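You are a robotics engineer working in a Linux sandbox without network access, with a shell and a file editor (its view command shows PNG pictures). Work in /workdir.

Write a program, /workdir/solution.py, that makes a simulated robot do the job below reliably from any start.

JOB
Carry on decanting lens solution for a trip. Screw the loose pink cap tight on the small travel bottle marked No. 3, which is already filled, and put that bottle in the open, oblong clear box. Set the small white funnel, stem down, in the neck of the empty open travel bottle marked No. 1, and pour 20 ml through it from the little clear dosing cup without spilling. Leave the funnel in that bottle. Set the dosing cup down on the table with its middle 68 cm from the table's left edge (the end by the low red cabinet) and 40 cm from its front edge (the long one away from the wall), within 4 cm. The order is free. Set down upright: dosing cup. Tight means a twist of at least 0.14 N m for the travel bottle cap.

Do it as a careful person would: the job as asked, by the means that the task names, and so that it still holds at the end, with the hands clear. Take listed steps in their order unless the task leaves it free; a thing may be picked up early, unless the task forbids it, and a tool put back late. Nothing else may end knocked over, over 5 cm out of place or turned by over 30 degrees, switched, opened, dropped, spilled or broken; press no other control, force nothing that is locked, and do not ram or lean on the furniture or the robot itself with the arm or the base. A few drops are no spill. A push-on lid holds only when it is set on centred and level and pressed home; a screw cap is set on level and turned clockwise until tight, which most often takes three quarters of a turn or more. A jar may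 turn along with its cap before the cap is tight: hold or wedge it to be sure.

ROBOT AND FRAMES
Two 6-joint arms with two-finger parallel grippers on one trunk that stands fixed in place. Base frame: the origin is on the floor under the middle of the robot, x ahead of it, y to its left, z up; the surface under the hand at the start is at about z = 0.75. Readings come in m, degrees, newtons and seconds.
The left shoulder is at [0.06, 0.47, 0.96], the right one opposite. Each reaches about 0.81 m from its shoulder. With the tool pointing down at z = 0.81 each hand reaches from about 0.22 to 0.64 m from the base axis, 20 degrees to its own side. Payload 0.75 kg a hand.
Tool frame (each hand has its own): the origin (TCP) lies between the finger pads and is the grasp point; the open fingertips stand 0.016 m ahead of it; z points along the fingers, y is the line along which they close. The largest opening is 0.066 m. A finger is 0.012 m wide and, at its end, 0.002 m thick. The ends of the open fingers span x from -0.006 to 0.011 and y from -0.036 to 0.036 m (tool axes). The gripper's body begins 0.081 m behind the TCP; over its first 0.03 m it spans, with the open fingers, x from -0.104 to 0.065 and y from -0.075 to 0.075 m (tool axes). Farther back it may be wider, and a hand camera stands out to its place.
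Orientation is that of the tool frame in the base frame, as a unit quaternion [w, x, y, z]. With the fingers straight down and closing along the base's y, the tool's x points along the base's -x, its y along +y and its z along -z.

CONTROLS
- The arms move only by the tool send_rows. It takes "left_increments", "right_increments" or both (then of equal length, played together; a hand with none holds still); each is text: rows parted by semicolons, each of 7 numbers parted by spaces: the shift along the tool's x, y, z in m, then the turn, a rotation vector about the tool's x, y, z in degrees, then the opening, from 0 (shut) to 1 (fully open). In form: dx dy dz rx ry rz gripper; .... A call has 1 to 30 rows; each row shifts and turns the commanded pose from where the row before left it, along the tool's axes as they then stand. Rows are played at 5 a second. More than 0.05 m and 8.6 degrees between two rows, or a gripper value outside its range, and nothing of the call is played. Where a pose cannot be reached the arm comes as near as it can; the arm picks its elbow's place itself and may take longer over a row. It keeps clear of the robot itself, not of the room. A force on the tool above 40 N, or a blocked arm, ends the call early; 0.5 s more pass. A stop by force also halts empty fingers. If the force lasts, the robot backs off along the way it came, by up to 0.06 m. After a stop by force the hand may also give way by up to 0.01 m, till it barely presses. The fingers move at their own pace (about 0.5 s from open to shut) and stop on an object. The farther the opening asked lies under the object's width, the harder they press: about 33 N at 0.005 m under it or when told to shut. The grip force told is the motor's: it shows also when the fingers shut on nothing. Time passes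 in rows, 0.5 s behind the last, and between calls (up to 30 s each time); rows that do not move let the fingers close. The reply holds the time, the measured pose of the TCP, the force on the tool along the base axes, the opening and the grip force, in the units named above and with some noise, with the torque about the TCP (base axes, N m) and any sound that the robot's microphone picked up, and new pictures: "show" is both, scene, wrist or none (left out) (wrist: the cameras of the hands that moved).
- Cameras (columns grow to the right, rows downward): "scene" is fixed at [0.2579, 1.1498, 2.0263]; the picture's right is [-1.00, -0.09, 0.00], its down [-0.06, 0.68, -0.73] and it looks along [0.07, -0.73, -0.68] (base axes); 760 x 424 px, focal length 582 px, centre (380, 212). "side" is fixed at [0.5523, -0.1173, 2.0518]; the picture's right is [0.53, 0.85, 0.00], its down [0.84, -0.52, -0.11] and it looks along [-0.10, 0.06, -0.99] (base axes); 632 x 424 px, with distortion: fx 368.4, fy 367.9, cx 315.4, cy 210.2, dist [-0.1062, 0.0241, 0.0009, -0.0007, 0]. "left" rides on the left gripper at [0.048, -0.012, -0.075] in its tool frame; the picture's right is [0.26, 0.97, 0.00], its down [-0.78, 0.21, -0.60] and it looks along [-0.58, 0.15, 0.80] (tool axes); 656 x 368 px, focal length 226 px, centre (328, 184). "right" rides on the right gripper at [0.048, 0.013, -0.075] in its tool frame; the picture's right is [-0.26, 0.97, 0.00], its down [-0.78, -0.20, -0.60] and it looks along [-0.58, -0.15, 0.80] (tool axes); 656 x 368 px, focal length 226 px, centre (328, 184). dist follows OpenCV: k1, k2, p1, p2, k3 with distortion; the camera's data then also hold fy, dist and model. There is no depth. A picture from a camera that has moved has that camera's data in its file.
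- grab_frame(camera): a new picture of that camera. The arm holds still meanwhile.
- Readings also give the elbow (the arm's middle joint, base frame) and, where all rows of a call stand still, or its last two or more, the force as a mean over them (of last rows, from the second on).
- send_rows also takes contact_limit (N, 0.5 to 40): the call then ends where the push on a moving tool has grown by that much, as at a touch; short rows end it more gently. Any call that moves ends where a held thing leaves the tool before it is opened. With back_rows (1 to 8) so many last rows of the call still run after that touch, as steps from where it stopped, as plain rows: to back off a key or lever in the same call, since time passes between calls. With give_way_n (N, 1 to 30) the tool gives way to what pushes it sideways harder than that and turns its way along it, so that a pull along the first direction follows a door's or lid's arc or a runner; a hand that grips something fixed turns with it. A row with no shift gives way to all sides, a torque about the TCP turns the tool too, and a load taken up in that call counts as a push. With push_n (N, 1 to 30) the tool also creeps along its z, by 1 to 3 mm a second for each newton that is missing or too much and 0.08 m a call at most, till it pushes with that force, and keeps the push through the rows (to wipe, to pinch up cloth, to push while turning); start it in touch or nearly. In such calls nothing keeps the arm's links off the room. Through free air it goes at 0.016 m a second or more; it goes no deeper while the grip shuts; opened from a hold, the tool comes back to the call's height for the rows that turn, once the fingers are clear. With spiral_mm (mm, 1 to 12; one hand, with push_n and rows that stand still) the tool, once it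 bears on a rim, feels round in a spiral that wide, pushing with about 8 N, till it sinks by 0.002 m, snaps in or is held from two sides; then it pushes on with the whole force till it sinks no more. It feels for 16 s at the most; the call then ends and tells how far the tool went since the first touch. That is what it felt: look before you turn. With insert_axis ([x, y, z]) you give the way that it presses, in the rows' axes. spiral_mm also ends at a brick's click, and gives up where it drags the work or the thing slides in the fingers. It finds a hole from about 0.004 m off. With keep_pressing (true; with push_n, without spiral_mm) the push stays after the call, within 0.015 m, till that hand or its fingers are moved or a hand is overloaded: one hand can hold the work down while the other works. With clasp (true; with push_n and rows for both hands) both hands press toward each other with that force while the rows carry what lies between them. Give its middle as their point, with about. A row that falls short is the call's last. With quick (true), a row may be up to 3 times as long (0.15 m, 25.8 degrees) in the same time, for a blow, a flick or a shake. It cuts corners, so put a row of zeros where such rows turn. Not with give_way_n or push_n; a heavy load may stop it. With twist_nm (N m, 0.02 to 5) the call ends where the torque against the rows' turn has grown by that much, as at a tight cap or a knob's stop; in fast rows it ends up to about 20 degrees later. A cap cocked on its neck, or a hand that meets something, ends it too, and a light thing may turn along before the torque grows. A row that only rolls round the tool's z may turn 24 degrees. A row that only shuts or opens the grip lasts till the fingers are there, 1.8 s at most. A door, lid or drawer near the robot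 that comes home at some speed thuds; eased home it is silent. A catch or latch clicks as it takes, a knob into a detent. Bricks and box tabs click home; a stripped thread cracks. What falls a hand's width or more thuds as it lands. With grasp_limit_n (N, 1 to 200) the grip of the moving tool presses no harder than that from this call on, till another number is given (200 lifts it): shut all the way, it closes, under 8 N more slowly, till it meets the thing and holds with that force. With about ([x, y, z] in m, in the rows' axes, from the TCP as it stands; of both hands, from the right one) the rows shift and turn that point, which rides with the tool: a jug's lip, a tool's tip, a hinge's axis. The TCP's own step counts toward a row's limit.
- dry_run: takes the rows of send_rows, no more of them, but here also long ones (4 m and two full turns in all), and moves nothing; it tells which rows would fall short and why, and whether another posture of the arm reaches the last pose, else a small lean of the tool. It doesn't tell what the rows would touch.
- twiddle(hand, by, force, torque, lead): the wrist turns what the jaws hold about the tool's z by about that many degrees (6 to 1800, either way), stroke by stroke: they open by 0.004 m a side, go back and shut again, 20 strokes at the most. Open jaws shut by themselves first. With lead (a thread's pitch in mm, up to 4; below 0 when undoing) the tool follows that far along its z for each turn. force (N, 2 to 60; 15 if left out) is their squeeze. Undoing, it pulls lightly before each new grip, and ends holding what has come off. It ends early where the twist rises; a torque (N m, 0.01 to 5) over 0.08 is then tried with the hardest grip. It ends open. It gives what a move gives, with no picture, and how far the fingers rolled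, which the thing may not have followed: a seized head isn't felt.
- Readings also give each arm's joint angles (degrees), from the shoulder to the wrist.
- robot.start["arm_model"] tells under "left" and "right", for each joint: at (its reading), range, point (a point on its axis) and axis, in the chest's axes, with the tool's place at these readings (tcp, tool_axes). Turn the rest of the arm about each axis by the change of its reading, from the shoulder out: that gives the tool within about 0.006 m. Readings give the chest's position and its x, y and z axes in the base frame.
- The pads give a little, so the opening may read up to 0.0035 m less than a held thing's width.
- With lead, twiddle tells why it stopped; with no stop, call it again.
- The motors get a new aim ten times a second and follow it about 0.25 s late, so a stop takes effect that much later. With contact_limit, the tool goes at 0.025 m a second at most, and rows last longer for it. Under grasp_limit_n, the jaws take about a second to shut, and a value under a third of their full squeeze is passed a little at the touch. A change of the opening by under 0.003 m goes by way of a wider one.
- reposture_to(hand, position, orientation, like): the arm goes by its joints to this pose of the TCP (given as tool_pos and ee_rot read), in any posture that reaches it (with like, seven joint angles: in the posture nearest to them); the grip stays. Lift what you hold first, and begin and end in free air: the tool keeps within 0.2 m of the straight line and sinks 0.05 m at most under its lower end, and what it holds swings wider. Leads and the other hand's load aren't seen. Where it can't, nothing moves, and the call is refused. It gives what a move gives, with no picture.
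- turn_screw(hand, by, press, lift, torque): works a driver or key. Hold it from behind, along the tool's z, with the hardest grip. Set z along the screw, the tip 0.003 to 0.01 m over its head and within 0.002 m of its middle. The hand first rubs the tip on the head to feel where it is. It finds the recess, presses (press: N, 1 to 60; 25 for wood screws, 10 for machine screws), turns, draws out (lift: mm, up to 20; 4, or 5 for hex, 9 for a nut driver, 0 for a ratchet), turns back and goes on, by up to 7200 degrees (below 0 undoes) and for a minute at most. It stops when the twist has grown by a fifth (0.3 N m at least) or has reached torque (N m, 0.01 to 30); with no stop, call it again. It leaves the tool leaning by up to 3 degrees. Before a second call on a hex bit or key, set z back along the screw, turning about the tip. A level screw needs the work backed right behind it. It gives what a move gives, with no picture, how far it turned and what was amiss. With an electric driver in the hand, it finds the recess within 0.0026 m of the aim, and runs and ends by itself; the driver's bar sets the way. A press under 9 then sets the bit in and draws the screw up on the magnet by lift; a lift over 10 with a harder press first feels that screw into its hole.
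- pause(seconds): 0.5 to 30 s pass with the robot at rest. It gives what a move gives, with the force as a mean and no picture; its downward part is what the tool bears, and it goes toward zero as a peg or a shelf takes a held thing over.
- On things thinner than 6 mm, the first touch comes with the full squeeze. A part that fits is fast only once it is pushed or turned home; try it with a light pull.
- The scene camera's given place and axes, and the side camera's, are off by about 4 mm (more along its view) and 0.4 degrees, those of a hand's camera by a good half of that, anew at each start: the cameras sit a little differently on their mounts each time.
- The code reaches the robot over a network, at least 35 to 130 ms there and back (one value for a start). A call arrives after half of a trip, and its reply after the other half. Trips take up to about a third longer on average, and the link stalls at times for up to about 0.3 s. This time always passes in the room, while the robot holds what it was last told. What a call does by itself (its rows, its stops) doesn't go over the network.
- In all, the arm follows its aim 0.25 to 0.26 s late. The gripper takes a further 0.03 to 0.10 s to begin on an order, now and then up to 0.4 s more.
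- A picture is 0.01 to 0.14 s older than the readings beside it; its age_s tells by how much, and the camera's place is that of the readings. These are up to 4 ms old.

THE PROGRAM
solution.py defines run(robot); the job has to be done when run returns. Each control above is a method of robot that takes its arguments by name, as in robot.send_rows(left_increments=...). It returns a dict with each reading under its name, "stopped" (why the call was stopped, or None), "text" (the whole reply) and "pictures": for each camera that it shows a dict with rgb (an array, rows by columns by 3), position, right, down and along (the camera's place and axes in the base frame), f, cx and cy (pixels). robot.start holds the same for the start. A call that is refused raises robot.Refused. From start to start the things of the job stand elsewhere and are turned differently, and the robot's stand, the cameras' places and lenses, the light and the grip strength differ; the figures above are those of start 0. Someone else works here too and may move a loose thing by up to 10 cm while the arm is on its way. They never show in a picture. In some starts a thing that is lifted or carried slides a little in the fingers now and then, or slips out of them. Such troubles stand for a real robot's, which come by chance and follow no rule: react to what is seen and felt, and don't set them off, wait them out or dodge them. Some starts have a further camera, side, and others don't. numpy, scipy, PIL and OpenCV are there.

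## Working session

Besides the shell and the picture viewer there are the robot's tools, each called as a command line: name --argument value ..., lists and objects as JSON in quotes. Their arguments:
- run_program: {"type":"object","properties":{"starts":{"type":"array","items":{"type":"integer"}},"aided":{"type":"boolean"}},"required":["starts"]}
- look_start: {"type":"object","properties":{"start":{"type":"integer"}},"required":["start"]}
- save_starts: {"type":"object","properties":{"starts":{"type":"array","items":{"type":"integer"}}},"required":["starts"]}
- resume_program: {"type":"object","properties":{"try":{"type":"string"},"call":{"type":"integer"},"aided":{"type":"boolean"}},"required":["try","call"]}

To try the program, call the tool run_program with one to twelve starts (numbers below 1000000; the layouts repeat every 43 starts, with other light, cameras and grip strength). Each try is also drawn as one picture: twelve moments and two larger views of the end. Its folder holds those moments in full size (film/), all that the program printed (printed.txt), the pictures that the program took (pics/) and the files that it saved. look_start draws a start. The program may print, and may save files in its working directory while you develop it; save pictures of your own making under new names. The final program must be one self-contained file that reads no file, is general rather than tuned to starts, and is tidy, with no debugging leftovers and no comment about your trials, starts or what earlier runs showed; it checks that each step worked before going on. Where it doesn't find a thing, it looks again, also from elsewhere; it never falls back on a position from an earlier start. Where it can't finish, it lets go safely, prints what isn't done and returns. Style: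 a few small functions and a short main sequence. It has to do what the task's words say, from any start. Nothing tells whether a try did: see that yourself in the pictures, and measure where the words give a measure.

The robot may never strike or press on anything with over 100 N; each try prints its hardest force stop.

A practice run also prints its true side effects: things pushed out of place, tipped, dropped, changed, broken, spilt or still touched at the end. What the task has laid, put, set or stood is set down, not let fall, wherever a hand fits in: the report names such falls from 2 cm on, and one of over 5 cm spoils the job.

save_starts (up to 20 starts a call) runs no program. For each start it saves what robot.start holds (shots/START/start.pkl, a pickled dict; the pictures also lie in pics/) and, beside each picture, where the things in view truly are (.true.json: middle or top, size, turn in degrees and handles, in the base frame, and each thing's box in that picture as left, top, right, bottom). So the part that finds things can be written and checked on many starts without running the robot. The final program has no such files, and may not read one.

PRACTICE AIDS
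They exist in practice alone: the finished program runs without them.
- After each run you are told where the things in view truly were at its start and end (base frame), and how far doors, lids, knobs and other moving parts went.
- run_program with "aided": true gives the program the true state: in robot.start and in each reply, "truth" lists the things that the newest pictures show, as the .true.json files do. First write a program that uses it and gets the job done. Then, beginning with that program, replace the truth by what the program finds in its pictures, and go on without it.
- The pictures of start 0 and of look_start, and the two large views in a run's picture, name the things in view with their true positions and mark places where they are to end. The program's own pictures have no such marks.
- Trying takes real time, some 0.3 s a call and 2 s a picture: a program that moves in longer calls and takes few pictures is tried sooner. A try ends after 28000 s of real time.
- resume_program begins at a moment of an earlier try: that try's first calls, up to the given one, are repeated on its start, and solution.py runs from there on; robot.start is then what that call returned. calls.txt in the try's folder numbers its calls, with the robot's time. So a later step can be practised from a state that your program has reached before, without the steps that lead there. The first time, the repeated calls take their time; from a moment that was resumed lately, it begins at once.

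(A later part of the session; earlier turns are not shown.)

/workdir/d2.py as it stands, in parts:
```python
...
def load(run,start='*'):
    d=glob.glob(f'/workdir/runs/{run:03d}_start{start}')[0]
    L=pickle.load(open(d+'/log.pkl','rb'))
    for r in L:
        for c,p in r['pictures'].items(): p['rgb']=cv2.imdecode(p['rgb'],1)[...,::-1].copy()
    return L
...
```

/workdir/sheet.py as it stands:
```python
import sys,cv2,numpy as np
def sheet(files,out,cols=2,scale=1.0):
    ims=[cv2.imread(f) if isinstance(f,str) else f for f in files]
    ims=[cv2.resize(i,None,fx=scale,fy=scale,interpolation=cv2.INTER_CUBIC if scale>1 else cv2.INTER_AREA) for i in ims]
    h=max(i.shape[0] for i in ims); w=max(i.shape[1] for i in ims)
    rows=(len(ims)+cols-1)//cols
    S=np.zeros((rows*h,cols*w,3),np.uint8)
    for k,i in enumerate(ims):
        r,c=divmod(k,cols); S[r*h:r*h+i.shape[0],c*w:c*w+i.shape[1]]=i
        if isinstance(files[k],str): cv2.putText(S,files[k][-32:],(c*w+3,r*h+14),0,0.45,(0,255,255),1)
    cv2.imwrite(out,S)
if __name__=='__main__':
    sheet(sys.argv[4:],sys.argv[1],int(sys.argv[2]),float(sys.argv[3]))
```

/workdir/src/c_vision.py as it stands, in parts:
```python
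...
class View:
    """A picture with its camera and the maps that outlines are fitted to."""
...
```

run_program --starts '[165,166,167,168,169,170,171,172,173,174,175,176]'

```text
start 165: the program ran to its end; ended at 645 s after 274 calls; force stops 0; side effects: travel was pushed out of place; picture: runs/073_start165/film.png
truly, at the start (base frame, m): travel bottle middle [0.483, -0.391, 0.79], turned -120.0 degrees; travel box middle [0.481, -0.581, 0.78], turned 57.0 degrees; small funnel middle [0.311, -0.177, 0.778], turned 127.0 degrees; travel bottle middle [0.204, -0.285, 0.79], turned 42.0 degrees; dosing cup middle [0.221, -0.478, 0.771], turned -148.0 degrees; table top [0.456, -0.484, 0.75], turned -135.0 degrees; travel bottle cap middle [0.403, -0.134, 0.761], turned -135.0 degrees
truly, at the end (base frame, m): travel bottle middle [0.482, -0.583, 0.794], turned 115.0 degrees; travel box middle [0.481, -0.581, 0.78], turned 57.0 degrees; small funnel middle [0.311, -0.177, 0.778], turned 127.0 degrees; travel bottle middle [0.209, -0.181, 0.79], turned 52.0 degrees; dosing cup middle [0.221, -0.478, 0.771], turned -148.0 degrees; table top [0.456, -0.484, 0.75], turned -135.0 degrees; travel bottle cap middle [0.482, -0.583, 0.827], turned -128.0 degrees; lid middle [0.516, -0.728, 0.768], turned -135.0 degrees; travel bottle cap middle [0.643, -0.601, 0.761], turned -135.0 degrees
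truly, parts that move: lens solution bottle flip lid turns from 0 (shut) to 150 (open) degrees: -0 at the start, -0 to -0 on the way, -0 at the end
make_room: there is no room for bottle No. 1
make_room: there is no room for bottle No. 1
make_room: the right arm was held up: out of reach
make_room: the right arm was held up: out of reach
Not done: pouring into bottle No. 1
park_cup: there is no room for the dosing cup
park_cup: there is no room for the dosing cup
park_cup: the right arm was held up: out of reach
park_cup: the right arm was held up: out of reach
Not done: setting the dosing cup in its place

start 166: the program ran to its end; ended at 800 s after 385 calls; force stops 0; side effects: none; picture: runs/073_start166/film.png
truly, at the start (base frame, m): travel bottle middle [0.45, 0.064, 0.79], turned -22.0 degrees; travel box middle [0.49, -0.07, 0.78], turned 130.0 degrees; small funnel middle [0.249, 0.101, 0.778], turned 100.0 degrees; travel bottle middle [0.285, -0.026, 0.79], turned -31.0 degrees; dosing cup middle [0.417, -0.317, 0.771], turned -80.0 degrees; table top [0.615, -0.02, 0.75], turned -90.0 degrees; travel bottle cap middle [0.33, 0.19, 0.761], turned -90.0 degrees
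truly, at the end (base frame, m): travel bottle middle [0.57, -0.027, 0.794], turned -127.0 degrees; travel box middle [0.564, -0.029, 0.78], turned 131.0 degrees; small funnel middle [0.283, -0.028, 0.833], turned 90.0 degrees; travel bottle middle [0.283, -0.028, 0.79], turned -30.0 degrees; dosing cup middle [0.57, -0.232, 0.771], turned -79.0 degrees; table top [0.615, -0.02, 0.75], turned -90.0 degrees; microfibre cloth middle [0.543, -0.592, 0.753], its own corners [[0.454, -0.51, 0.753], [0.46, -0.676, 0.753], [0.627, -0.672, 0.753], [0.621, -0.506, 0.753]], 100% lying open; lens case cap middle [0.676, -0.525, 0.783], turned -90.0 degrees
truly, parts that move: kitchen scale tare button slides from 0 (shut) to 2 (open) mm: -0 at the start, -0 to -0 on the way, -0 at the end; lens solution bottle flip lid turns from 0 (shut) to 150 (open) degrees: -0 at the start, -0 to -0 on the way, -0 at the end

start 167: the program ran to its end; ended at 825 s after 386 calls; force stops 0; side effects: none; picture: runs/073_start167/film.png
truly, at the start (base frame, m): travel bottle middle [0.527, 0.099, 0.79], turned -158.0 degrees; travel box middle [0.589, -0.094, 0.78], turned -16.0 degrees; small funnel middle [0.259, -0.087, 0.778], turned 17.0 degrees; travel bottle middle [0.403, -0.012, 0.79], turned -15.0 degrees; dosing cup middle [0.446, -0.29, 0.771], turned -31.0 degrees; table top [0.615, -0.07, 0.75], turned -90.0 degrees; travel bottle cap middle [0.33, 0.14, 0.761], turned -90.0 degrees
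truly, at the end (base frame, m): travel bottle middle [0.583, -0.116, 0.794], turned 47.0 degrees; travel box middle [0.582, -0.112, 0.78], turned -25.0 degrees; small funnel middle [0.403, -0.012, 0.833], turned 14.0 degrees; travel bottle middle [0.403, -0.012, 0.79], turned -16.0 degrees; dosing cup middle [0.57, -0.283, 0.771], turned -32.0 degrees; table top [0.615, -0.07, 0.75], turned -90.0 degrees; microfibre cloth middle [0.543, -0.642, 0.753], its own corners [[0.454, -0.56, 0.753], [0.461, -0.726, 0.753], [0.627, -0.722, 0.753], [0.621, -0.556, 0.753]], 100% lying open; lens case cap middle [0.677, -0.575, 0.783], turned -90.0 degrees
truly, parts that move: lens solution bottle flip lid turns from 0 (shut) to 150 (open) degrees: -0 at the start, -0 to -0 on the way, -0 at the end
screw_cap_on: the left arm was held up: stopped in row 11 (left hand): the held thing left the tool; the commanded pose is now the measured one

start 168: the program ran to its end; ended at 782 s after 318 calls; force stops 0; side effects: spilled 3 ml or g; something was spilt; picture: runs/073_start168/film.png
truly, at the start (base frame, m): travel bottle middle [0.594, 0.372, 0.79], turned 38.0 degrees; travel box middle [0.708, 0.173, 0.78], turned 109.0 degrees; small funnel middle [0.301, 0.252, 0.778], turned 7.0 degrees; travel bottle middle [0.562, 0.026, 0.79], turned -50.0 degrees; dosing cup middle [0.497, -0.22, 0.771], turned 28.0 degrees; table top [0.665, 0.13, 0.75], turned -90.0 degrees; travel bottle cap middle [0.38, 0.34, 0.761], turned -90.0 degrees
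truly, at the end (base frame, m): travel bottle middle [0.694, 0.205, 0.794], turned -127.0 degrees; travel box middle [0.7, 0.175, 0.78], turned 108.0 degrees; small funnel middle [0.562, 0.026, 0.833], turned 10.0 degrees; travel bottle middle [0.562, 0.026, 0.79], turned -50.0 degrees; dosing cup middle [0.636, -0.084, 0.771], turned 32.0 degrees; table top [0.665, 0.13, 0.75], turned -90.0 degrees; microfibre cloth middle [0.593, -0.442, 0.753], its own corners [[0.504, -0.36, 0.753], [0.511, -0.526, 0.753], [0.677, -0.522, 0.753], [0.671, -0.356, 0.753]], 100% lying open; kitchen scale middle [0.643, -0.655, 0.759], turned -90.0 degrees
truly, parts that move: lens solution bottle flip lid turns from 0 (shut) to 150 (open) degrees: -0 at the start, -0 to -0 on the way, -0 at the end
seat_funnel: there is no room for the funnel

start 169: the program ran to its end; ended at 736 s after 354 calls; force stops 0; side effects: none; picture: runs/073_start169/film.png
truly, at the start (base frame, m): travel bottle middle [0.44, 0.229, 0.79], turned -55.0 degrees; travel box middle [0.647, 0.13, 0.78], turned 147.0 degrees; small funnel middle [0.299, 0.078, 0.778], turned 24.0 degrees; travel bottle middle [0.455, 0.069, 0.79], turned -117.0 degrees; dosing cup middle [0.416, -0.25, 0.771], turned -23.0 degrees; table top [0.615, 0.03, 0.75], turned -90.0 degrees; travel bottle cap middle [0.33, 0.24, 0.761], turned -90.0 degrees
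truly, at the end (base frame, m): travel bottle middle [0.623, 0.146, 0.794], turned -131.0 degrees; travel box middle [0.647, 0.13, 0.78], turned 147.0 degrees; small funnel middle [0.455, 0.07, 0.833], turned 30.0 degrees; travel bottle middle [0.455, 0.07, 0.79], turned -120.0 degrees; dosing cup middle [0.565, -0.181, 0.771], turned -23.0 degrees; table top [0.615, 0.03, 0.75], turned -90.0 degrees; microfibre cloth middle [0.543, -0.542, 0.753], its own corners [[0.454, -0.46, 0.753], [0.461, -0.626, 0.753], [0.627, -0.622, 0.753], [0.621, -0.456, 0.753]], 100% lying open; lens case cap middle [0.691, -0.475, 0.783], turned -90.0 degrees; kitchen scale middle [0.541, -0.755, 0.759], turned -90.0 degrees; kitchen scale tare button middle [0.455, -0.81, 0.769], slid to -0.0 (shut 0.0, open 0.002)
truly, parts that move: kitchen scale tare button slides from 0 (shut) to 2 (open) mm: -0 at the start, -0 to -0 on the way, -0 at the end; lens solution bottle flip lid turns from 0 (shut) to 150 (open) degrees: -0 at the start, -0 to -0 on the way, -0 at the end

start 170: the program ran to its end; ended at 976 s after 459 calls; force stops 0; side effects: none; picture: runs/073_start170/film.png
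truly, at the start (base frame, m): travel bottle middle [0.541, 0.079, 0.79], turned 29.0 degrees; travel box middle [0.537, -0.156, 0.78], turned -148.0 degrees; small funnel middle [0.24, -0.103, 0.778], turned 32.0 degrees; travel bottle middle [0.392, -0.203, 0.79], turned 45.0 degrees; dosing cup middle [0.429, -0.433, 0.771], turned 72.0 degrees; table top [0.615, -0.07, 0.75], turned -90.0 degrees; microfibre cloth middle [0.543, -0.642, 0.753], its own corners [[0.454, -0.56, 0.753], [0.46, -0.726, 0.753], [0.627, -0.722, 0.753], [0.621, -0.556, 0.753]], 100% lying open
truly, at the end (base frame, m): travel bottle middle [0.537, -0.155, 0.794], turned -72.0 degrees; travel box middle [0.537, -0.156, 0.78], turned -148.0 degrees; small funnel middle [0.391, -0.203, 0.833], turned -44.0 degrees; travel bottle middle [0.391, -0.203, 0.79], turned 46.0 degrees; dosing cup middle [0.583, -0.291, 0.771], turned 92.0 degrees; table top [0.615, -0.07, 0.75], turned -90.0 degrees; microfibre cloth middle [0.543, -0.642, 0.753], its own corners [[0.454, -0.56, 0.753], [0.46, -0.726, 0.753], [0.627, -0.722, 0.753], [0.621, -0.556, 0.753]], 100% lying open; travel bottle cap middle [0.537, -0.155, 0.827], turned -15.0 degrees
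truly, parts that move: lens solution bottle flip lid turns from 0 (shut) to 150 (open) degrees: -0 at the start, -0 to -0 on the way, -0 at the end; kitchen scale tare button slides from 0 (shut) to 2 (open) mm: -0 at the start, -0 to -0 on the way, -0 at the end
seat_funnel: the funnel is not where it should be

start 171: the program ran to its end; ended at 1115 s after 478 calls; force stops 0; side effects: none; picture: runs/073_start171/film.png
truly, at the start (base frame, m): travel bottle middle [0.418, 0.168, 0.79], turned 175.0 degrees; travel box middle [0.671, -0.168, 0.78], turned -52.0 degrees; small funnel middle [0.26, 0.116, 0.778], turned 115.0 degrees; travel bottle middle [0.325, -0.223, 0.79], turned 67.0 degrees; dosing cup middle [0.454, -0.217, 0.771], turned -173.0 degrees; table top [0.615, -0.12, 0.75], turned -90.0 degrees; travel bottle cap middle [0.33, 0.09, 0.761], turned -90.0 degrees
truly, at the end (base frame, m): travel bottle middle [0.681, -0.164, 0.794], turned 45.0 degrees; travel box middle [0.671, -0.168, 0.78], turned -52.0 degrees; small funnel middle [0.326, -0.219, 0.833], turned 180.0 degrees; travel bottle middle [0.326, -0.219, 0.79], turned 60.0 degrees; dosing cup middle [0.573, -0.331, 0.771], turned 175.0 degrees; table top [0.615, -0.12, 0.75], turned -90.0 degrees; microfibre cloth middle [0.543, -0.692, 0.753], its own corners [[0.454, -0.61, 0.753], [0.46, -0.776, 0.753], [0.627, -0.772, 0.753], [0.621, -0.606, 0.753]], 100% lying open
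truly, parts that move: lens solution bottle flip lid turns from 0 (shut) to 150 (open) degrees: -0 at the start, -0 to -0 on the way, -0 at the end
make_room: there is no room for the dosing cup
make_room: there is no room for the dosing cup
pour: there is no room for the dosing cup
pour: there is no room for the dosing cup

start 172: the program ran to its end; ended at 825 s after 325 calls; force stops 0; side effects: something was spilt; picture: runs/073_start172/film.png
truly, at the start (base frame, m): travel bottle middle [0.542, 0.259, 0.79], turned 51.0 degrees; travel box middle [0.586, -0.027, 0.78], turned 80.0 degrees; small funnel middle [0.454, 0.057, 0.778], turned 42.0 degrees; travel bottle middle [0.365, -0.044, 0.79], turned 59.0 degrees; dosing cup middle [0.443, -0.332, 0.771], turned -110.0 degrees; table top [0.615, -0.02, 0.75], turned -90.0 degrees; travel bottle cap middle [0.33, 0.19, 0.761], turned -90.0 degrees
truly, at the end (base frame, m): travel bottle middle [0.597, 0.009, 0.794], turned -39.0 degrees; travel box middle [0.587, -0.023, 0.78], turned 86.0 degrees; small funnel middle [0.365, -0.044, 0.833], turned 30.0 degrees; travel bottle middle [0.365, -0.044, 0.79], turned 60.0 degrees; dosing cup middle [0.575, -0.231, 0.771], turned -105.0 degrees; table top [0.615, -0.02, 0.75], turned -90.0 degrees; microfibre cloth middle [0.543, -0.592, 0.753], its own corners [[0.454, -0.51, 0.753], [0.461, -0.676, 0.753], [0.627, -0.672, 0.753], [0.621, -0.506, 0.753]], 100% lying open
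truly, parts that move: lens solution bottle flip lid turns from 0 (shut) to 150 (open) degrees: -0 at the start, -0 to -0 on the way, -0 at the end

start 173: the program ran to its end; ended at 820 s after 369 calls; force stops 0; side effects: none; picture: runs/073_start173/film.png
truly, at the start (base frame, m): travel bottle middle [0.445, 0.052, 0.79], turned -134.0 degrees; travel box middle [0.615, -0.142, 0.78], turned 159.0 degrees; small funnel middle [0.344, -0.072, 0.778], turned -177.0 degrees; travel bottle middle [0.337, -0.148, 0.79], turned -179.0 degrees; dosing cup middle [0.409, -0.328, 0.771], turned 160.0 degrees; table top [0.565, -0.07, 0.75], turned -90.0 degrees; travel bottle cap middle [0.28, 0.14, 0.761], turned -90.0 degrees
truly, at the end (base frame, m): travel bottle middle [0.617, -0.145, 0.794], turned 70.0 degrees; travel box middle [0.615, -0.142, 0.78], turned 159.0 degrees; small funnel middle [0.337, -0.148, 0.833], turned 30.0 degrees; travel bottle middle [0.337, -0.148, 0.79], turned 180.0 degrees; dosing cup middle [0.518, -0.282, 0.771], turned 161.0 degrees; table top [0.565, -0.07, 0.75], turned -90.0 degrees; microfibre cloth middle [0.493, -0.642, 0.753], its own corners [[0.404, -0.56, 0.753], [0.41, -0.726, 0.753], [0.577, -0.722, 0.753], [0.571, -0.556, 0.753]], 100% lying open; lens case cap middle [0.693, -0.575, 0.783], turned -90.0 degrees
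truly, parts that move: lens solution bottle flip lid turns from 0 (shut) to 150 (open) degrees: -0 at the start, -0 to -0 on the way, -0 at the end; kitchen scale tare button slides from 0 (shut) to 2 (open) mm: -0 at the start, -0 to -0 on the way, -0 at the end
seat_funnel: the funnel is not where it should be

start 174: the program ran to its end; ended at 639 s after 274 calls; force stops 0; side effects: none; picture: runs/073_start174/film.png
truly, at the start (base frame, m): travel bottle middle [0.449, 0.245, 0.79], turned -10.0 degrees; travel box middle [0.594, 0.001, 0.78], turned -56.0 degrees; small funnel middle [0.381, 0.113, 0.778], turned -109.0 degrees; travel bottle middle [0.404, -0.084, 0.79], turned -156.0 degrees; dosing cup middle [0.467, -0.336, 0.771], turned 48.0 degrees; table top [0.615, -0.02, 0.75], turned -90.0 degrees; travel bottle cap middle [0.33, 0.19, 0.761], turned -90.0 degrees
truly, at the end (base frame, m): travel bottle middle [0.581, 0.024, 0.794], turned -117.0 degrees; travel box middle [0.594, 0.001, 0.78], turned -56.0 degrees; small funnel middle [0.403, -0.083, 0.833], turned -125.0 degrees; travel bottle middle [0.403, -0.083, 0.79], turned -155.0 degrees; dosing cup middle [0.564, -0.232, 0.771], turned 62.0 degrees; table top [0.615, -0.02, 0.75], turned -90.0 degrees; microfibre cloth middle [0.543, -0.592, 0.753], its own corners [[0.454, -0.51, 0.753], [0.46, -0.676, 0.753], [0.627, -0.672, 0.753], [0.621, -0.506, 0.753]], 100% lying open; lens case cap middle [0.684, -0.525, 0.783], turned -90.0 degrees
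truly, parts that move: kitchen scale tare button slides from 0 (shut) to 2 (open) mm: -0 at the start, -0 to -0 on the way, -0 at the end; lens solution bottle flip lid turns from 0 (shut) to 150 (open) degrees: -0 at the start, -0 to -0 on the way, -0 at the end

start 175: the program ran to its end; ended at 938 s after 416 calls; force stops 0; side effects: none; picture: runs/073_start175/film.png
truly, at the start (base frame, m): travel bottle middle [0.452, 0.051, 0.79], turned -172.0 degrees; travel box middle [0.649, -0.05, 0.78], turned 101.0 degrees; small funnel middle [0.248, 0.026, 0.778], turned -94.0 degrees; travel bottle middle [0.36, 0.011, 0.79], turned -171.0 degrees; dosing cup middle [0.388, -0.406, 0.771], turned -37.0 degrees; table top [0.565, -0.07, 0.75], turned -90.0 degrees; travel bottle cap middle [0.28, 0.14, 0.761], turned -90.0 degrees
truly, at the end (base frame, m): travel bottle middle [0.658, -0.086, 0.794], turned 64.0 degrees; travel box middle [0.65, -0.055, 0.78], turned 94.0 degrees; small funnel middle [0.36, 0.011, 0.833], turned -110.0 degrees; travel bottle middle [0.36, 0.011, 0.79], turned -170.0 degrees; dosing cup middle [0.519, -0.286, 0.771], turned -25.0 degrees; table top [0.565, -0.07, 0.75], turned -90.0 degrees; microfibre cloth middle [0.493, -0.642, 0.753], its own corners [[0.404, -0.56, 0.753], [0.411, -0.726, 0.753], [0.577, -0.722, 0.753], [0.571, -0.556, 0.753]], 100% lying open; lens case cap middle [0.665, -0.611, 0.783], turned -90.0 degrees
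truly, parts that move: lens solution bottle flip lid turns from 0 (shut) to 150 (open) degrees: -0 at the start, -0 to -0 on the way, -0 at the end; kitchen scale tare button slides from 0 (shut) to 2 (open) mm: -0 at the start, -0 to -0 on the way, -0 at the end
screw_cap_on: the left arm was held up: stopped in row 10 (left hand): the held thing left the tool; the commanded pose is now the measured one
pack_bottle: the box is out of reach

start 176: the program ran to its end; ended at 706 s after 310 calls; force stops 0; side effects: none; picture: runs/073_start176/film.png
truly, at the start (base frame, m): travel bottle middle [0.421, 0.036, 0.79], turned -6.0 degrees; travel box middle [0.611, 0.094, 0.78], turned -60.0 degrees; small funnel middle [0.342, 0.0, 0.778], turned -30.0 degrees; travel bottle middle [0.289, 0.073, 0.79], turned 78.0 degrees; dosing cup middle [0.381, -0.372, 0.771], turned -173.0 degrees; table top [0.565, -0.02, 0.75], turned -90.0 degrees; travel bottle cap middle [0.28, 0.19, 0.761], turned -90.0 degrees
truly, at the end (base frame, m): travel bottle middle [0.593, 0.121, 0.794], turned -73.0 degrees; travel box middle [0.61, 0.094, 0.78], turned -60.0 degrees; small funnel middle [0.289, 0.073, 0.833], turned -12.0 degrees; travel bottle middle [0.289, 0.073, 0.79], turned 78.0 degrees; dosing cup middle [0.517, -0.229, 0.771], turned -164.0 degrees; table top [0.565, -0.02, 0.75], turned -90.0 degrees; microfibre cloth middle [0.493, -0.592, 0.753], its own corners [[0.404, -0.51, 0.753], [0.411, -0.676, 0.753], [0.577, -0.672, 0.753], [0.571, -0.506, 0.753]], 100% lying open; lens case cap middle [0.646, -0.525, 0.783], turned -90.0 degrees; waste beaker middle [0.681, -0.625, 0.797], turned -90.0 degrees
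truly, parts that move: lens solution bottle flip lid turns from 0 (shut) to 150 (open) degrees: -0 at the start, -0 to -0 on the way, -0 at the end; kitchen scale tare button slides from 0 (shut) to 2 (open) mm: -0 at the start, -0 to -0 on the way, -0 at the end
```

```bash
cd /workdir; diff <(sed -n '/^def tipped/,/^def read_dose/p' src_bak11/g_job.py) <(sed -n '/^def tipped/,/^def read_dose/p' src/g_job.py); for s in 168 172; do ls runs/073_start$s runs/073_start$s/pics | tail -22 | tr '\n' ' '; echo; tail -70 runs/073_start$s/calls.txt | cut -c1-130 | head -55; done
```

```text
11c11
<     return up, lip - 0.005 * ahead - np.interp(tip, [0, 20, 35, 55, 80], [0.06, 0.05, 0.035, 0.026, 0.02]) * up
---
>     return up, lip - 0.003 * ahead - np.interp(tip, [0, 20, 35, 55, 80], [0.06, 0.05, 0.035, 0.026, 0.02]) * up
281_left.json 281_left.png 288_left.json 288_left.png 292_right.json 292_right.png 296_right.json 296_right.png 303_right.json 303_right.png 305_right.json 305_right.png 321_right.json 321_right.png 336_right.json 336_right.png 351_right.json 351_right.png 354_right.json 354_right.png 360_right.json 360_right.png 
249 553.6 s send_rows
250 554.9 s reposture_to
251 559.6 s send_rows
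252 562.8 s send_rows
253 563.6 s send_rows
254 566.8 s send_rows
255 569.2 s send_rows
256 570.0 s send_rows
257 571.6 s send_rows
258 573.6 s send_rows
259 575.8 s send_rows
260 580.2 s send_rows
261 582.4 s send_rows
262 585.4 s send_rows
263 586.3 s send_rows
264 589.1 s send_rows
265 589.9 s send_rows
266 595.3 s send_rows
267 596.3 s send_rows
268 600.7 s send_rows
269 604.3 s send_rows
270 608.9 s send_rows
271 613.6 s send_rows
272 618.5 s send_rows
273 623.5 s send_rows
274 627.1 s send_rows
275 630.1 s send_rows
276 634.3 s send_rows
277 638.6 s send_rows
278 643.0 s send_rows
279 643.8 s send_rows
280 649.2 s send_rows
281 653.6 s send_rows
282 657.2 s send_rows
283 661.8 s send_rows
284 666.8 s send_rows
285 672.0 s send_rows
286 677.4 s send_rows
287 681.0 s send_rows
288 684.4 s send_rows
289 688.5 s send_rows
290 692.8 s send_rows
291 697.1 s send_rows
292 698.5 s send_rows
293 699.3 s send_rows
294 704.7 s send_rows
295 709.1 s send_rows
296 712.7 s send_rows
297 717.3 s send_rows
298 722.7 s send_rows
299 728.3 s send_rows
300 734.3 s send_rows
301 737.9 s send_rows
302 741.7 s send_rows
303 746.0 s send_rows
284_right.json 284_right.png 287_right.json 287_right.png 290_right.json 290_right.png 298_right.json 298_right.png 301_right.json 301_right.png 315_right.json 315_right.png 331_right.json 331_right.png 345_right.json 345_right.png 360_right.json 360_right.png 363_right.json 363_right.png 370_right.json 370_right.png 
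256 579.8 s send_rows
257 580.6 s send_rows
258 584.5 s send_rows
259 585.3 s send_rows
260 589.7 s send_rows
261 594.0 s send_rows
262 597.5 s send_rows
263 602.1 s send_rows
264 607.0 s send_rows
265 611.8 s send_rows
266 616.9 s send_rows
267 620.5 s send_rows
268 623.6 s send_rows
269 627.8 s send_rows
270 632.0 s send_rows
271 635.5 s send_rows
272 636.4 s send_rows
273 640.8 s send_rows
274 641.9 s send_rows
275 646.1 s send_rows
276 649.8 s send_rows
277 654.4 s send_rows
278 659.5 s send_rows
279 664.5 s send_rows
280 669.7 s send_rows
281 673.4 s send_rows
282 676.6 s send_rows
283 680.9 s send_rows
284 685.1 s send_rows
285 688.5 s send_rows
286 689.4 s send_rows
287 693.7 s send_rows
288 698.0 s send_rows
289 701.6 s send_rows
290 706.2 s send_rows
291 711.5 s send_rows
292 716.7 s send_rows
293 722.4 s send_rows
294 726.0 s send_rows
295 729.5 s send_rows
296 733.7 s send_rows
297 738.0 s send_rows
298 741.4 s send_rows
299 742.2 s send_rows
300 746.5 s send_rows
301 747.6 s send_rows
302 751.8 s send_rows
303 755.5 s send_rows
304 760.1 s send_rows
305 765.6 s send_rows
306 771.2 s send_rows
307 777.0 s send_rows
308 780.7 s send_rows
309 784.5 s send_rows
310 788.8 s send_rows
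```

View /workdir/runs/073_start168/film.png

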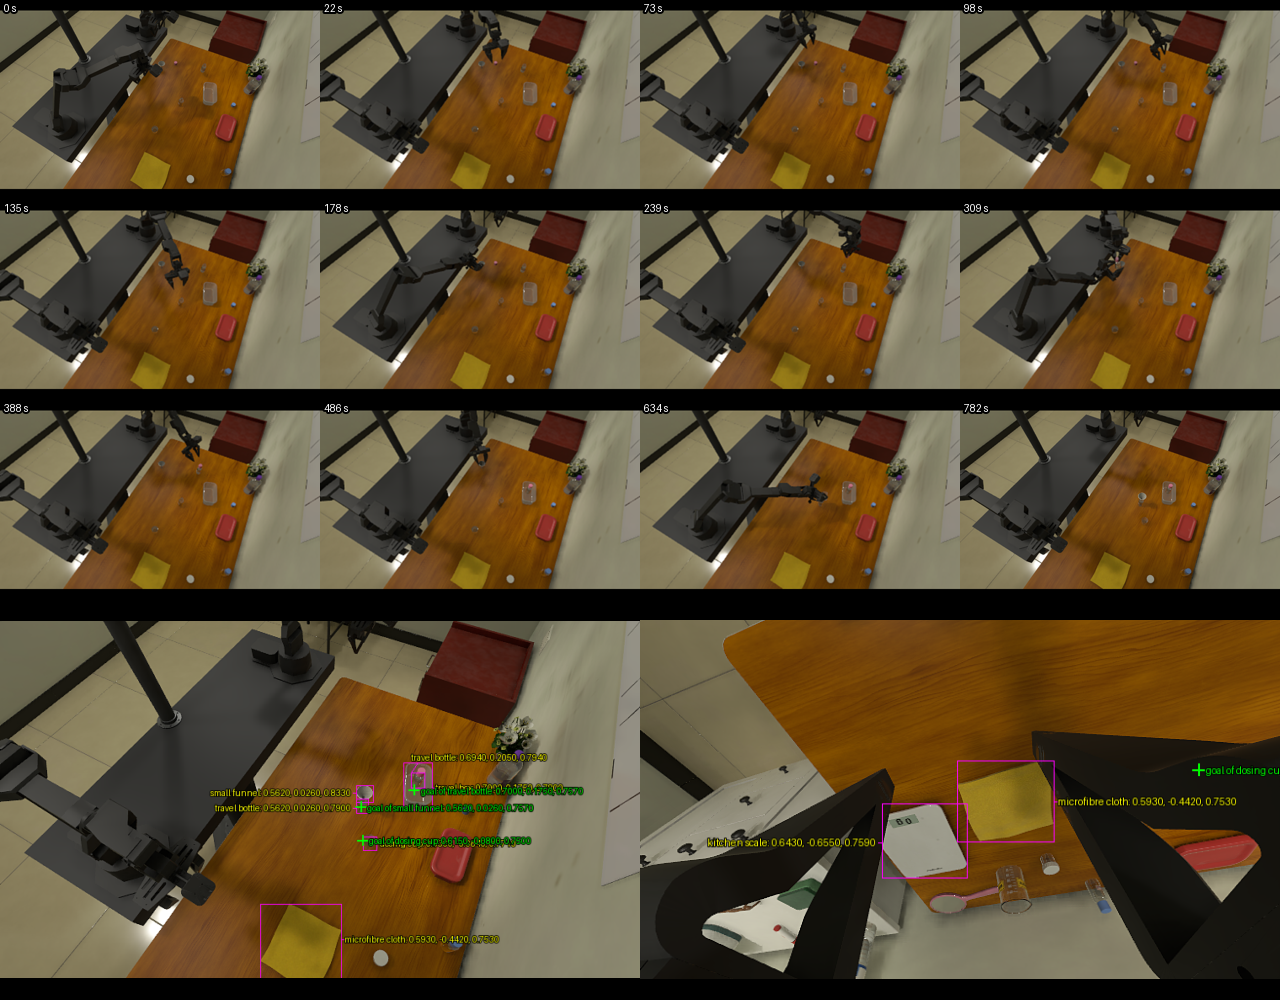

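View /workdir/runs/073_start172/film.png

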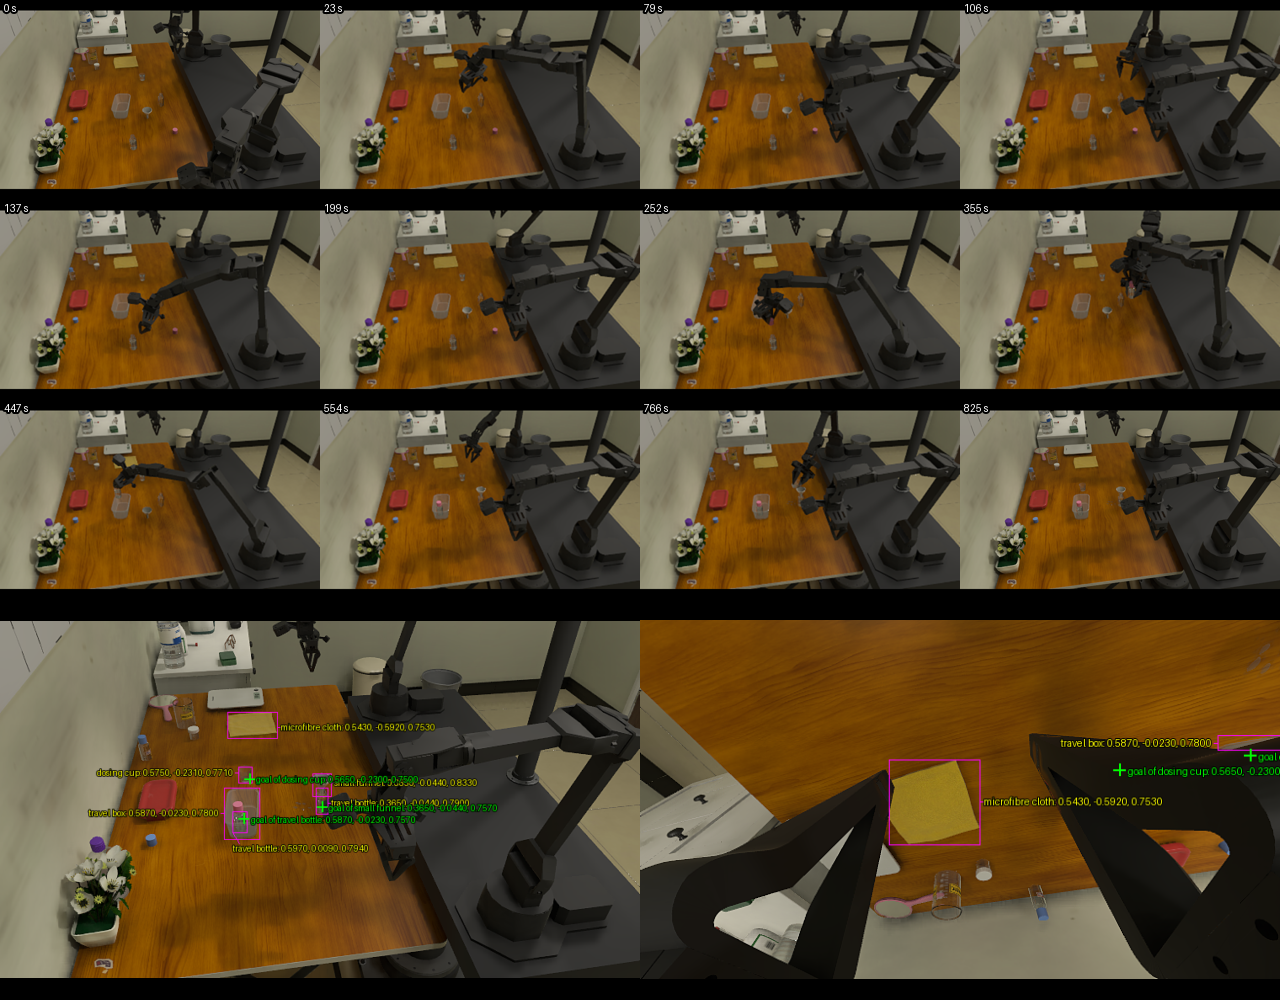

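```bash
cd /workdir; python3 - <<'E'
import cv2,numpy as np
rows=[]
for s,ns in ((168,(303,305,321,336,351,354)),(172,(298,301,315,331,345,360))):
    ims=[]
    for n in ns:
        im=cv2.imread(f'runs/073_start{s}/pics/{n}_right.png'); im=cv2.resize(im[0:300,150:550],None,fx=1.5,fy=1.5,interpolation=cv2.INTER_CUBIC)
        cv2.putText(im,f'{s} {n}',(5,20),0,0.7,(255,255,255),2); ims.append(im)
    rows+= [np.hstack(ims[:3]),np.hstack(ims[3:])]
cv2.imwrite('v.png',np.vstack(rows))
E
cat runs/073_start168/printed.txt | head; ls runs/073_start168/film; cat runs/073_start168/pics/321_right.json | head -c 600; for s in 166 167 168 169 170 171 172 173 174 175 176; do echo $s $(ls runs/073_start$s/pics/*.png | sed 's/.*\///;s/.png//' | tail -9); done
```

```text
seat_funnel: there is no room for the funnel
00_0s.png
01_22s.png
02_73s.png
03_98s.png
04_135s.png
05_178s.png
06_239s.png
07_309s.png
08_388s.png
09_486s.png
10_634s.png
11_782s.png
{"position": [0.377, -0.1324, 0.9123], "right": [-0.6105, 0.7711, 0.1807], "down": [0.0673, -0.1769, 0.9819], "along": [0.7891, 0.6117, 0.056], "f": 225.6, "cx": 328.0, "cy": 184.0, "age_s": 0.096}166 375_right 377_right 380_right 389_right 392_right 406_right 421_right 424_right 431_right
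167 382_left 392_right 394_right 397_right 405_right 407_right 422_right 425_right 431_right
168 292_right 296_right 303_right 305_right 321_right 336_right 351_right 354_right 360_right
169 347_left 355_left 359_right 362_right 370_right 372_right 386_right 389_right 396_right
170 461_right 468_right 470_right 474_right 482_right 484_right 498_right 501_right 507_right
171 471_left 493_left 496_left 504_left 509_right 512_right 519_right 523_right 529_right
172 290_right 298_right 301_right 315_right 331_right 345_right 360_right 363_right 370_right
173 367_right 374_right 376_right 379_right 388_right 390_right 404_right 407_right 414_right
174 266_left 275_right 278_right 281_right 288_right 290_right 305_right 308_right 315_right
175 412_right 422_left 426_right 429_right 439_right 441_right 455_right 458_right 464_right
176 298_right 308_left 312_right 316_right 325_right 328_right 343_right 346_right 353_right
```

View /workdir/v.png

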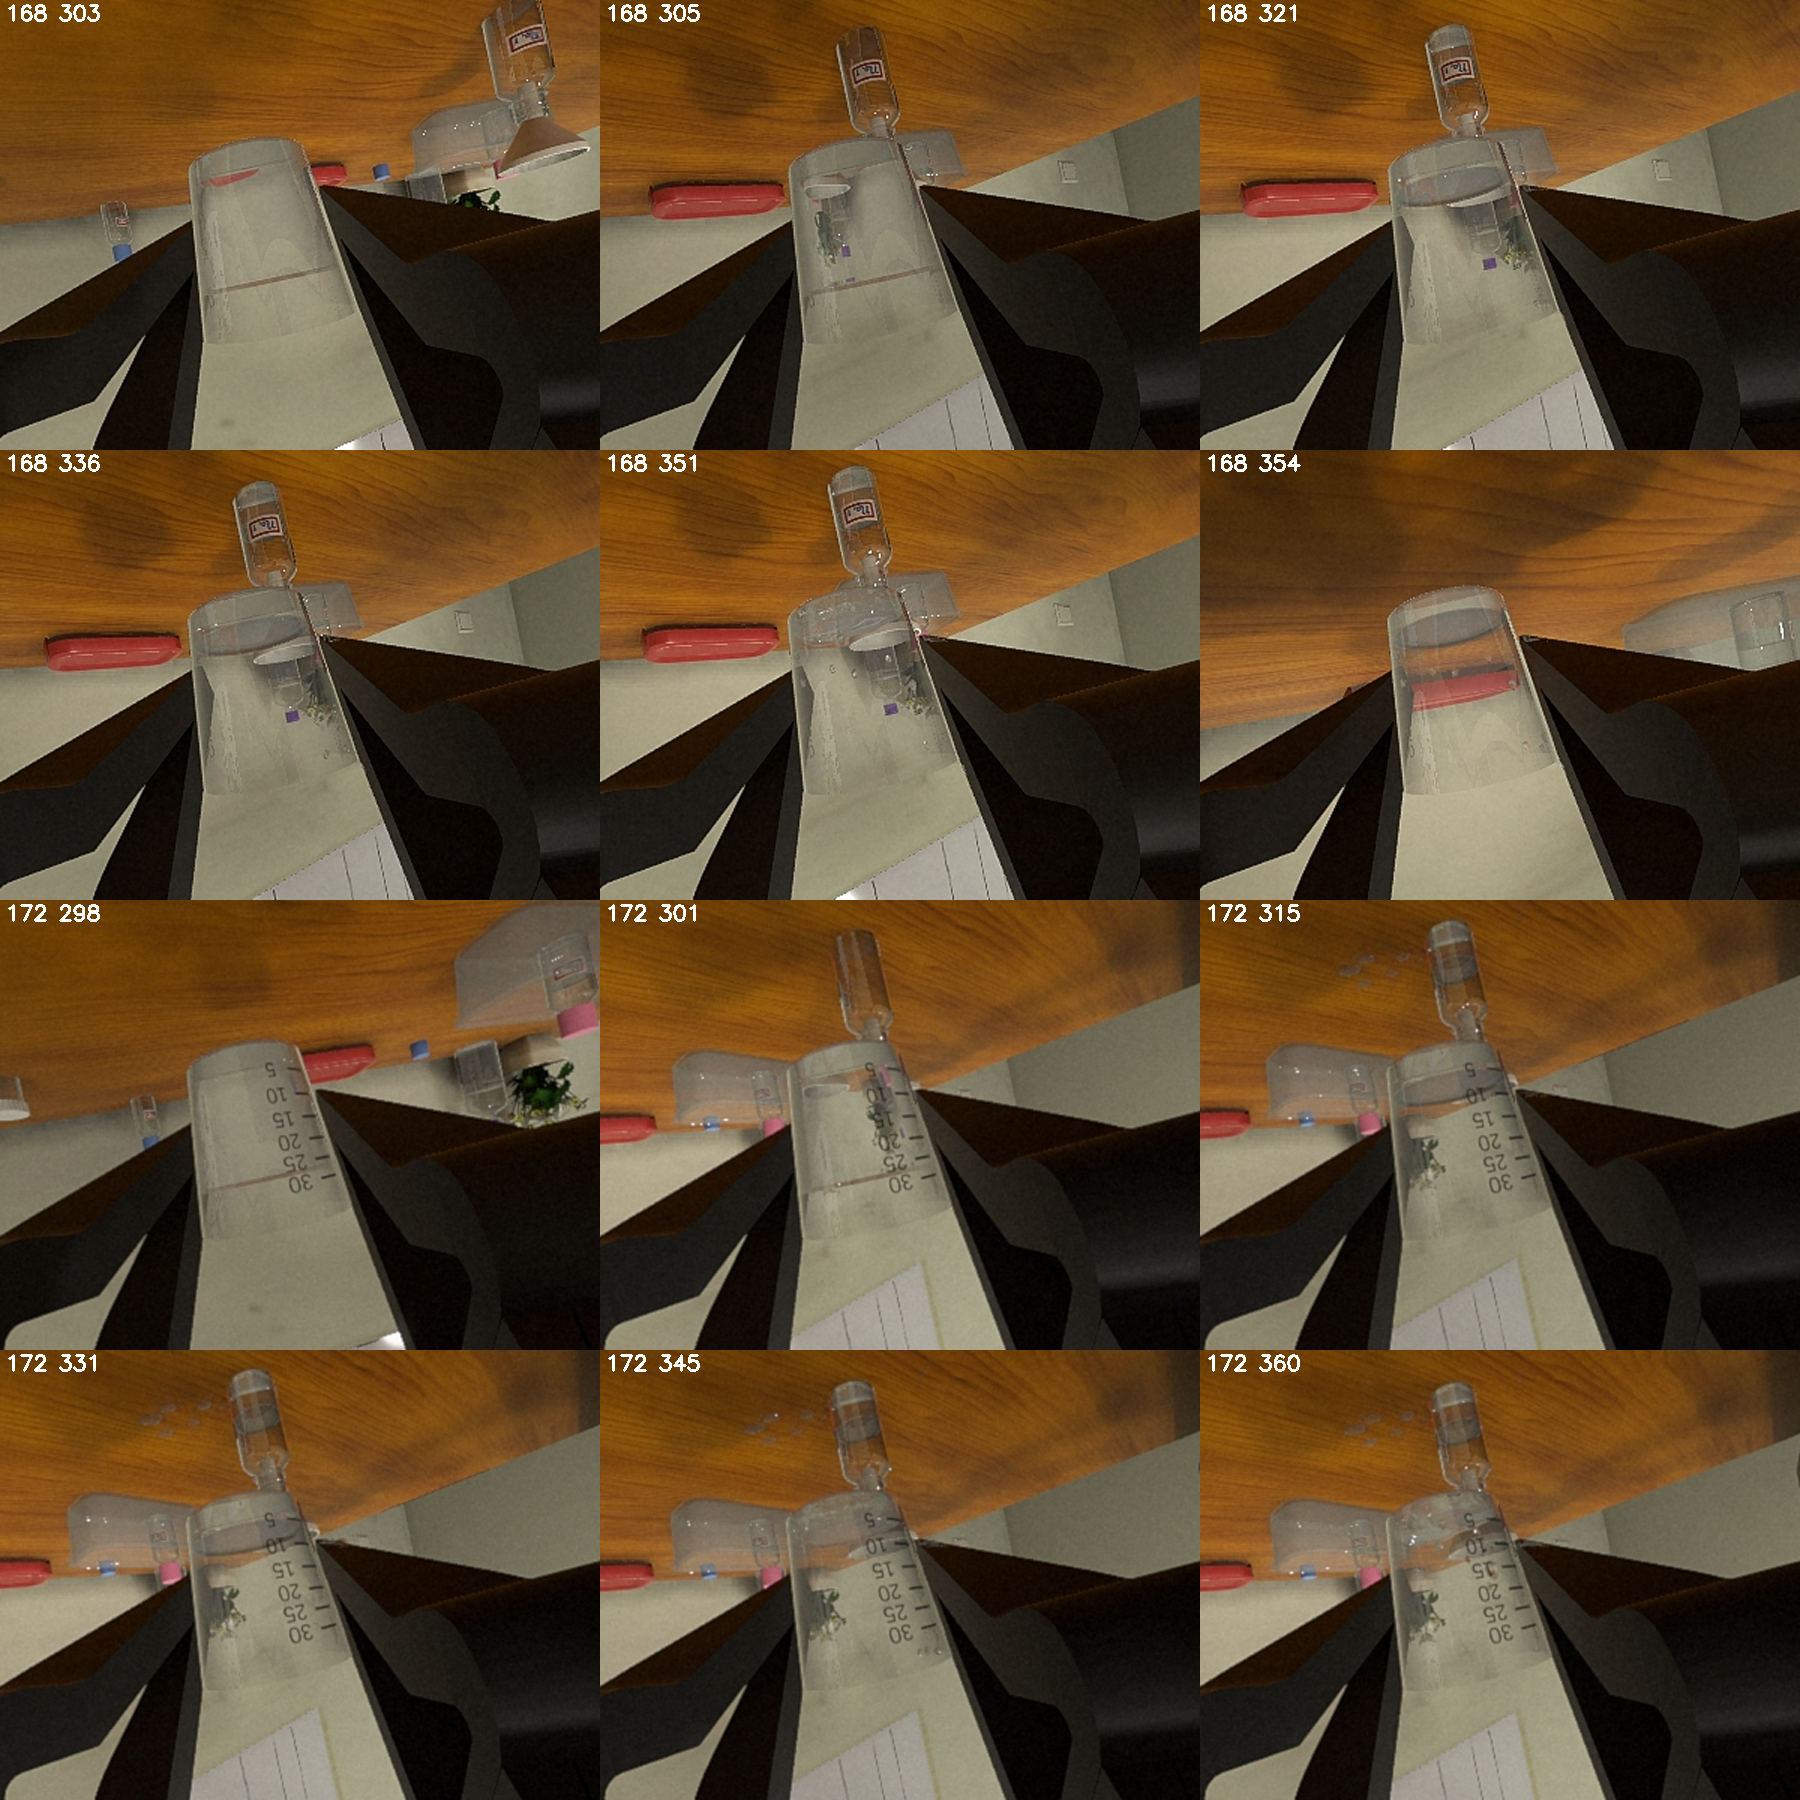

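```bash
cd /workdir; cat > t84.py <<'E'
from d2 import *
def V(s,n,side='right'):
    p=json.load(open(f'runs/073_start{s}/pics/{n}_{side}.json')); p['rgb']=cv2.imread(f'runs/073_start{s}/pics/{n}_{side}.png')[...,::-1].copy(); return View(p)
rows=[]
for s,ns in ((168,(305,321,336,351)),(172,(301,315,331,360))):
    ims=[]
    for n in ns:
        im=cv2.imread(f'runs/073_start{s}/pics/{n}_right.png'); im=cv2.resize(im[0:130,220:420],None,fx=2.4,fy=2.4,interpolation=cv2.INTER_CUBIC)
        im=np.clip(im.astype(float)*[2.2,1.4,1.3],0,255).astype(np.uint8)
        cv2.putText(im,f'{s} {n}',(5,20),0,0.7,(255,255,255),2); ims.append(im)
    rows.append(np.hstack(ims))
ims=[]
for s in (168,172):
  for f in sorted(glob.glob(f'runs/073_start{s}/film/*.png'))[-2:]:
    im=cv2.imread(f); print(f,im.shape); h,w=im.shape[:2]
    c=(int(.57*w),int(.52*h)) if s==168 else (int(.5*w),int(.5*h)); im=cv2.resize(im[c[1]-39:c[1]+39,c[0]-60:c[0]+60],(480,312),interpolation=cv2.INTER_CUBIC); ims.append(np.clip(im.astype(float)*[2.2,1.4,1.3],0,255).astype(np.uint8))
rows.append(np.hstack(ims))
cv2.imwrite('v.png',np.vstack(rows))
E
python3 t84.py; tail -40 exp/e22.py | cut -c1-200
```

```text
runs/073_start168/film/10_634s.png (400, 640, 3)
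runs/073_start168/film/11_782s.png (400, 640, 3)
runs/073_start172/film/10_766s.png (400, 640, 3)
runs/073_start172/film/11_825s.png (400, 640, 3)
def tipped(load, tip):
    steep = load.up[2] ** 2
    up = about_z(np.degrees(np.arccos(np.clip((np.cos(np.radians(tip)) - steep) / (1 - steep), -1, 1)))) @ load.up
    downhill, ahead = (v / max(np.linalg.norm(v), 0.3) for v in (load.up * (up @ load.up) - up, load.up - up * (up @ load.up)))
    lip = load.foot + CUP[-1, 1] * load.up + CUP[-1, 0] * downhill
    return up, lip - OFF * ahead - np.interp(tip, [0, 20, 35, 55, 80], [0.06, 0.05, 0.035, 0.026, 0.02]) * up
def run(robot):
    w=revive(robot,snap_of(robot)); arm=[a for a in w.arms if a.load][0]
    tip_cup(arm,w.funnelled.at(w.funnelled.height),70); print('OFF',OFF,'dose %.1f'%read_dose(w,arm))
```

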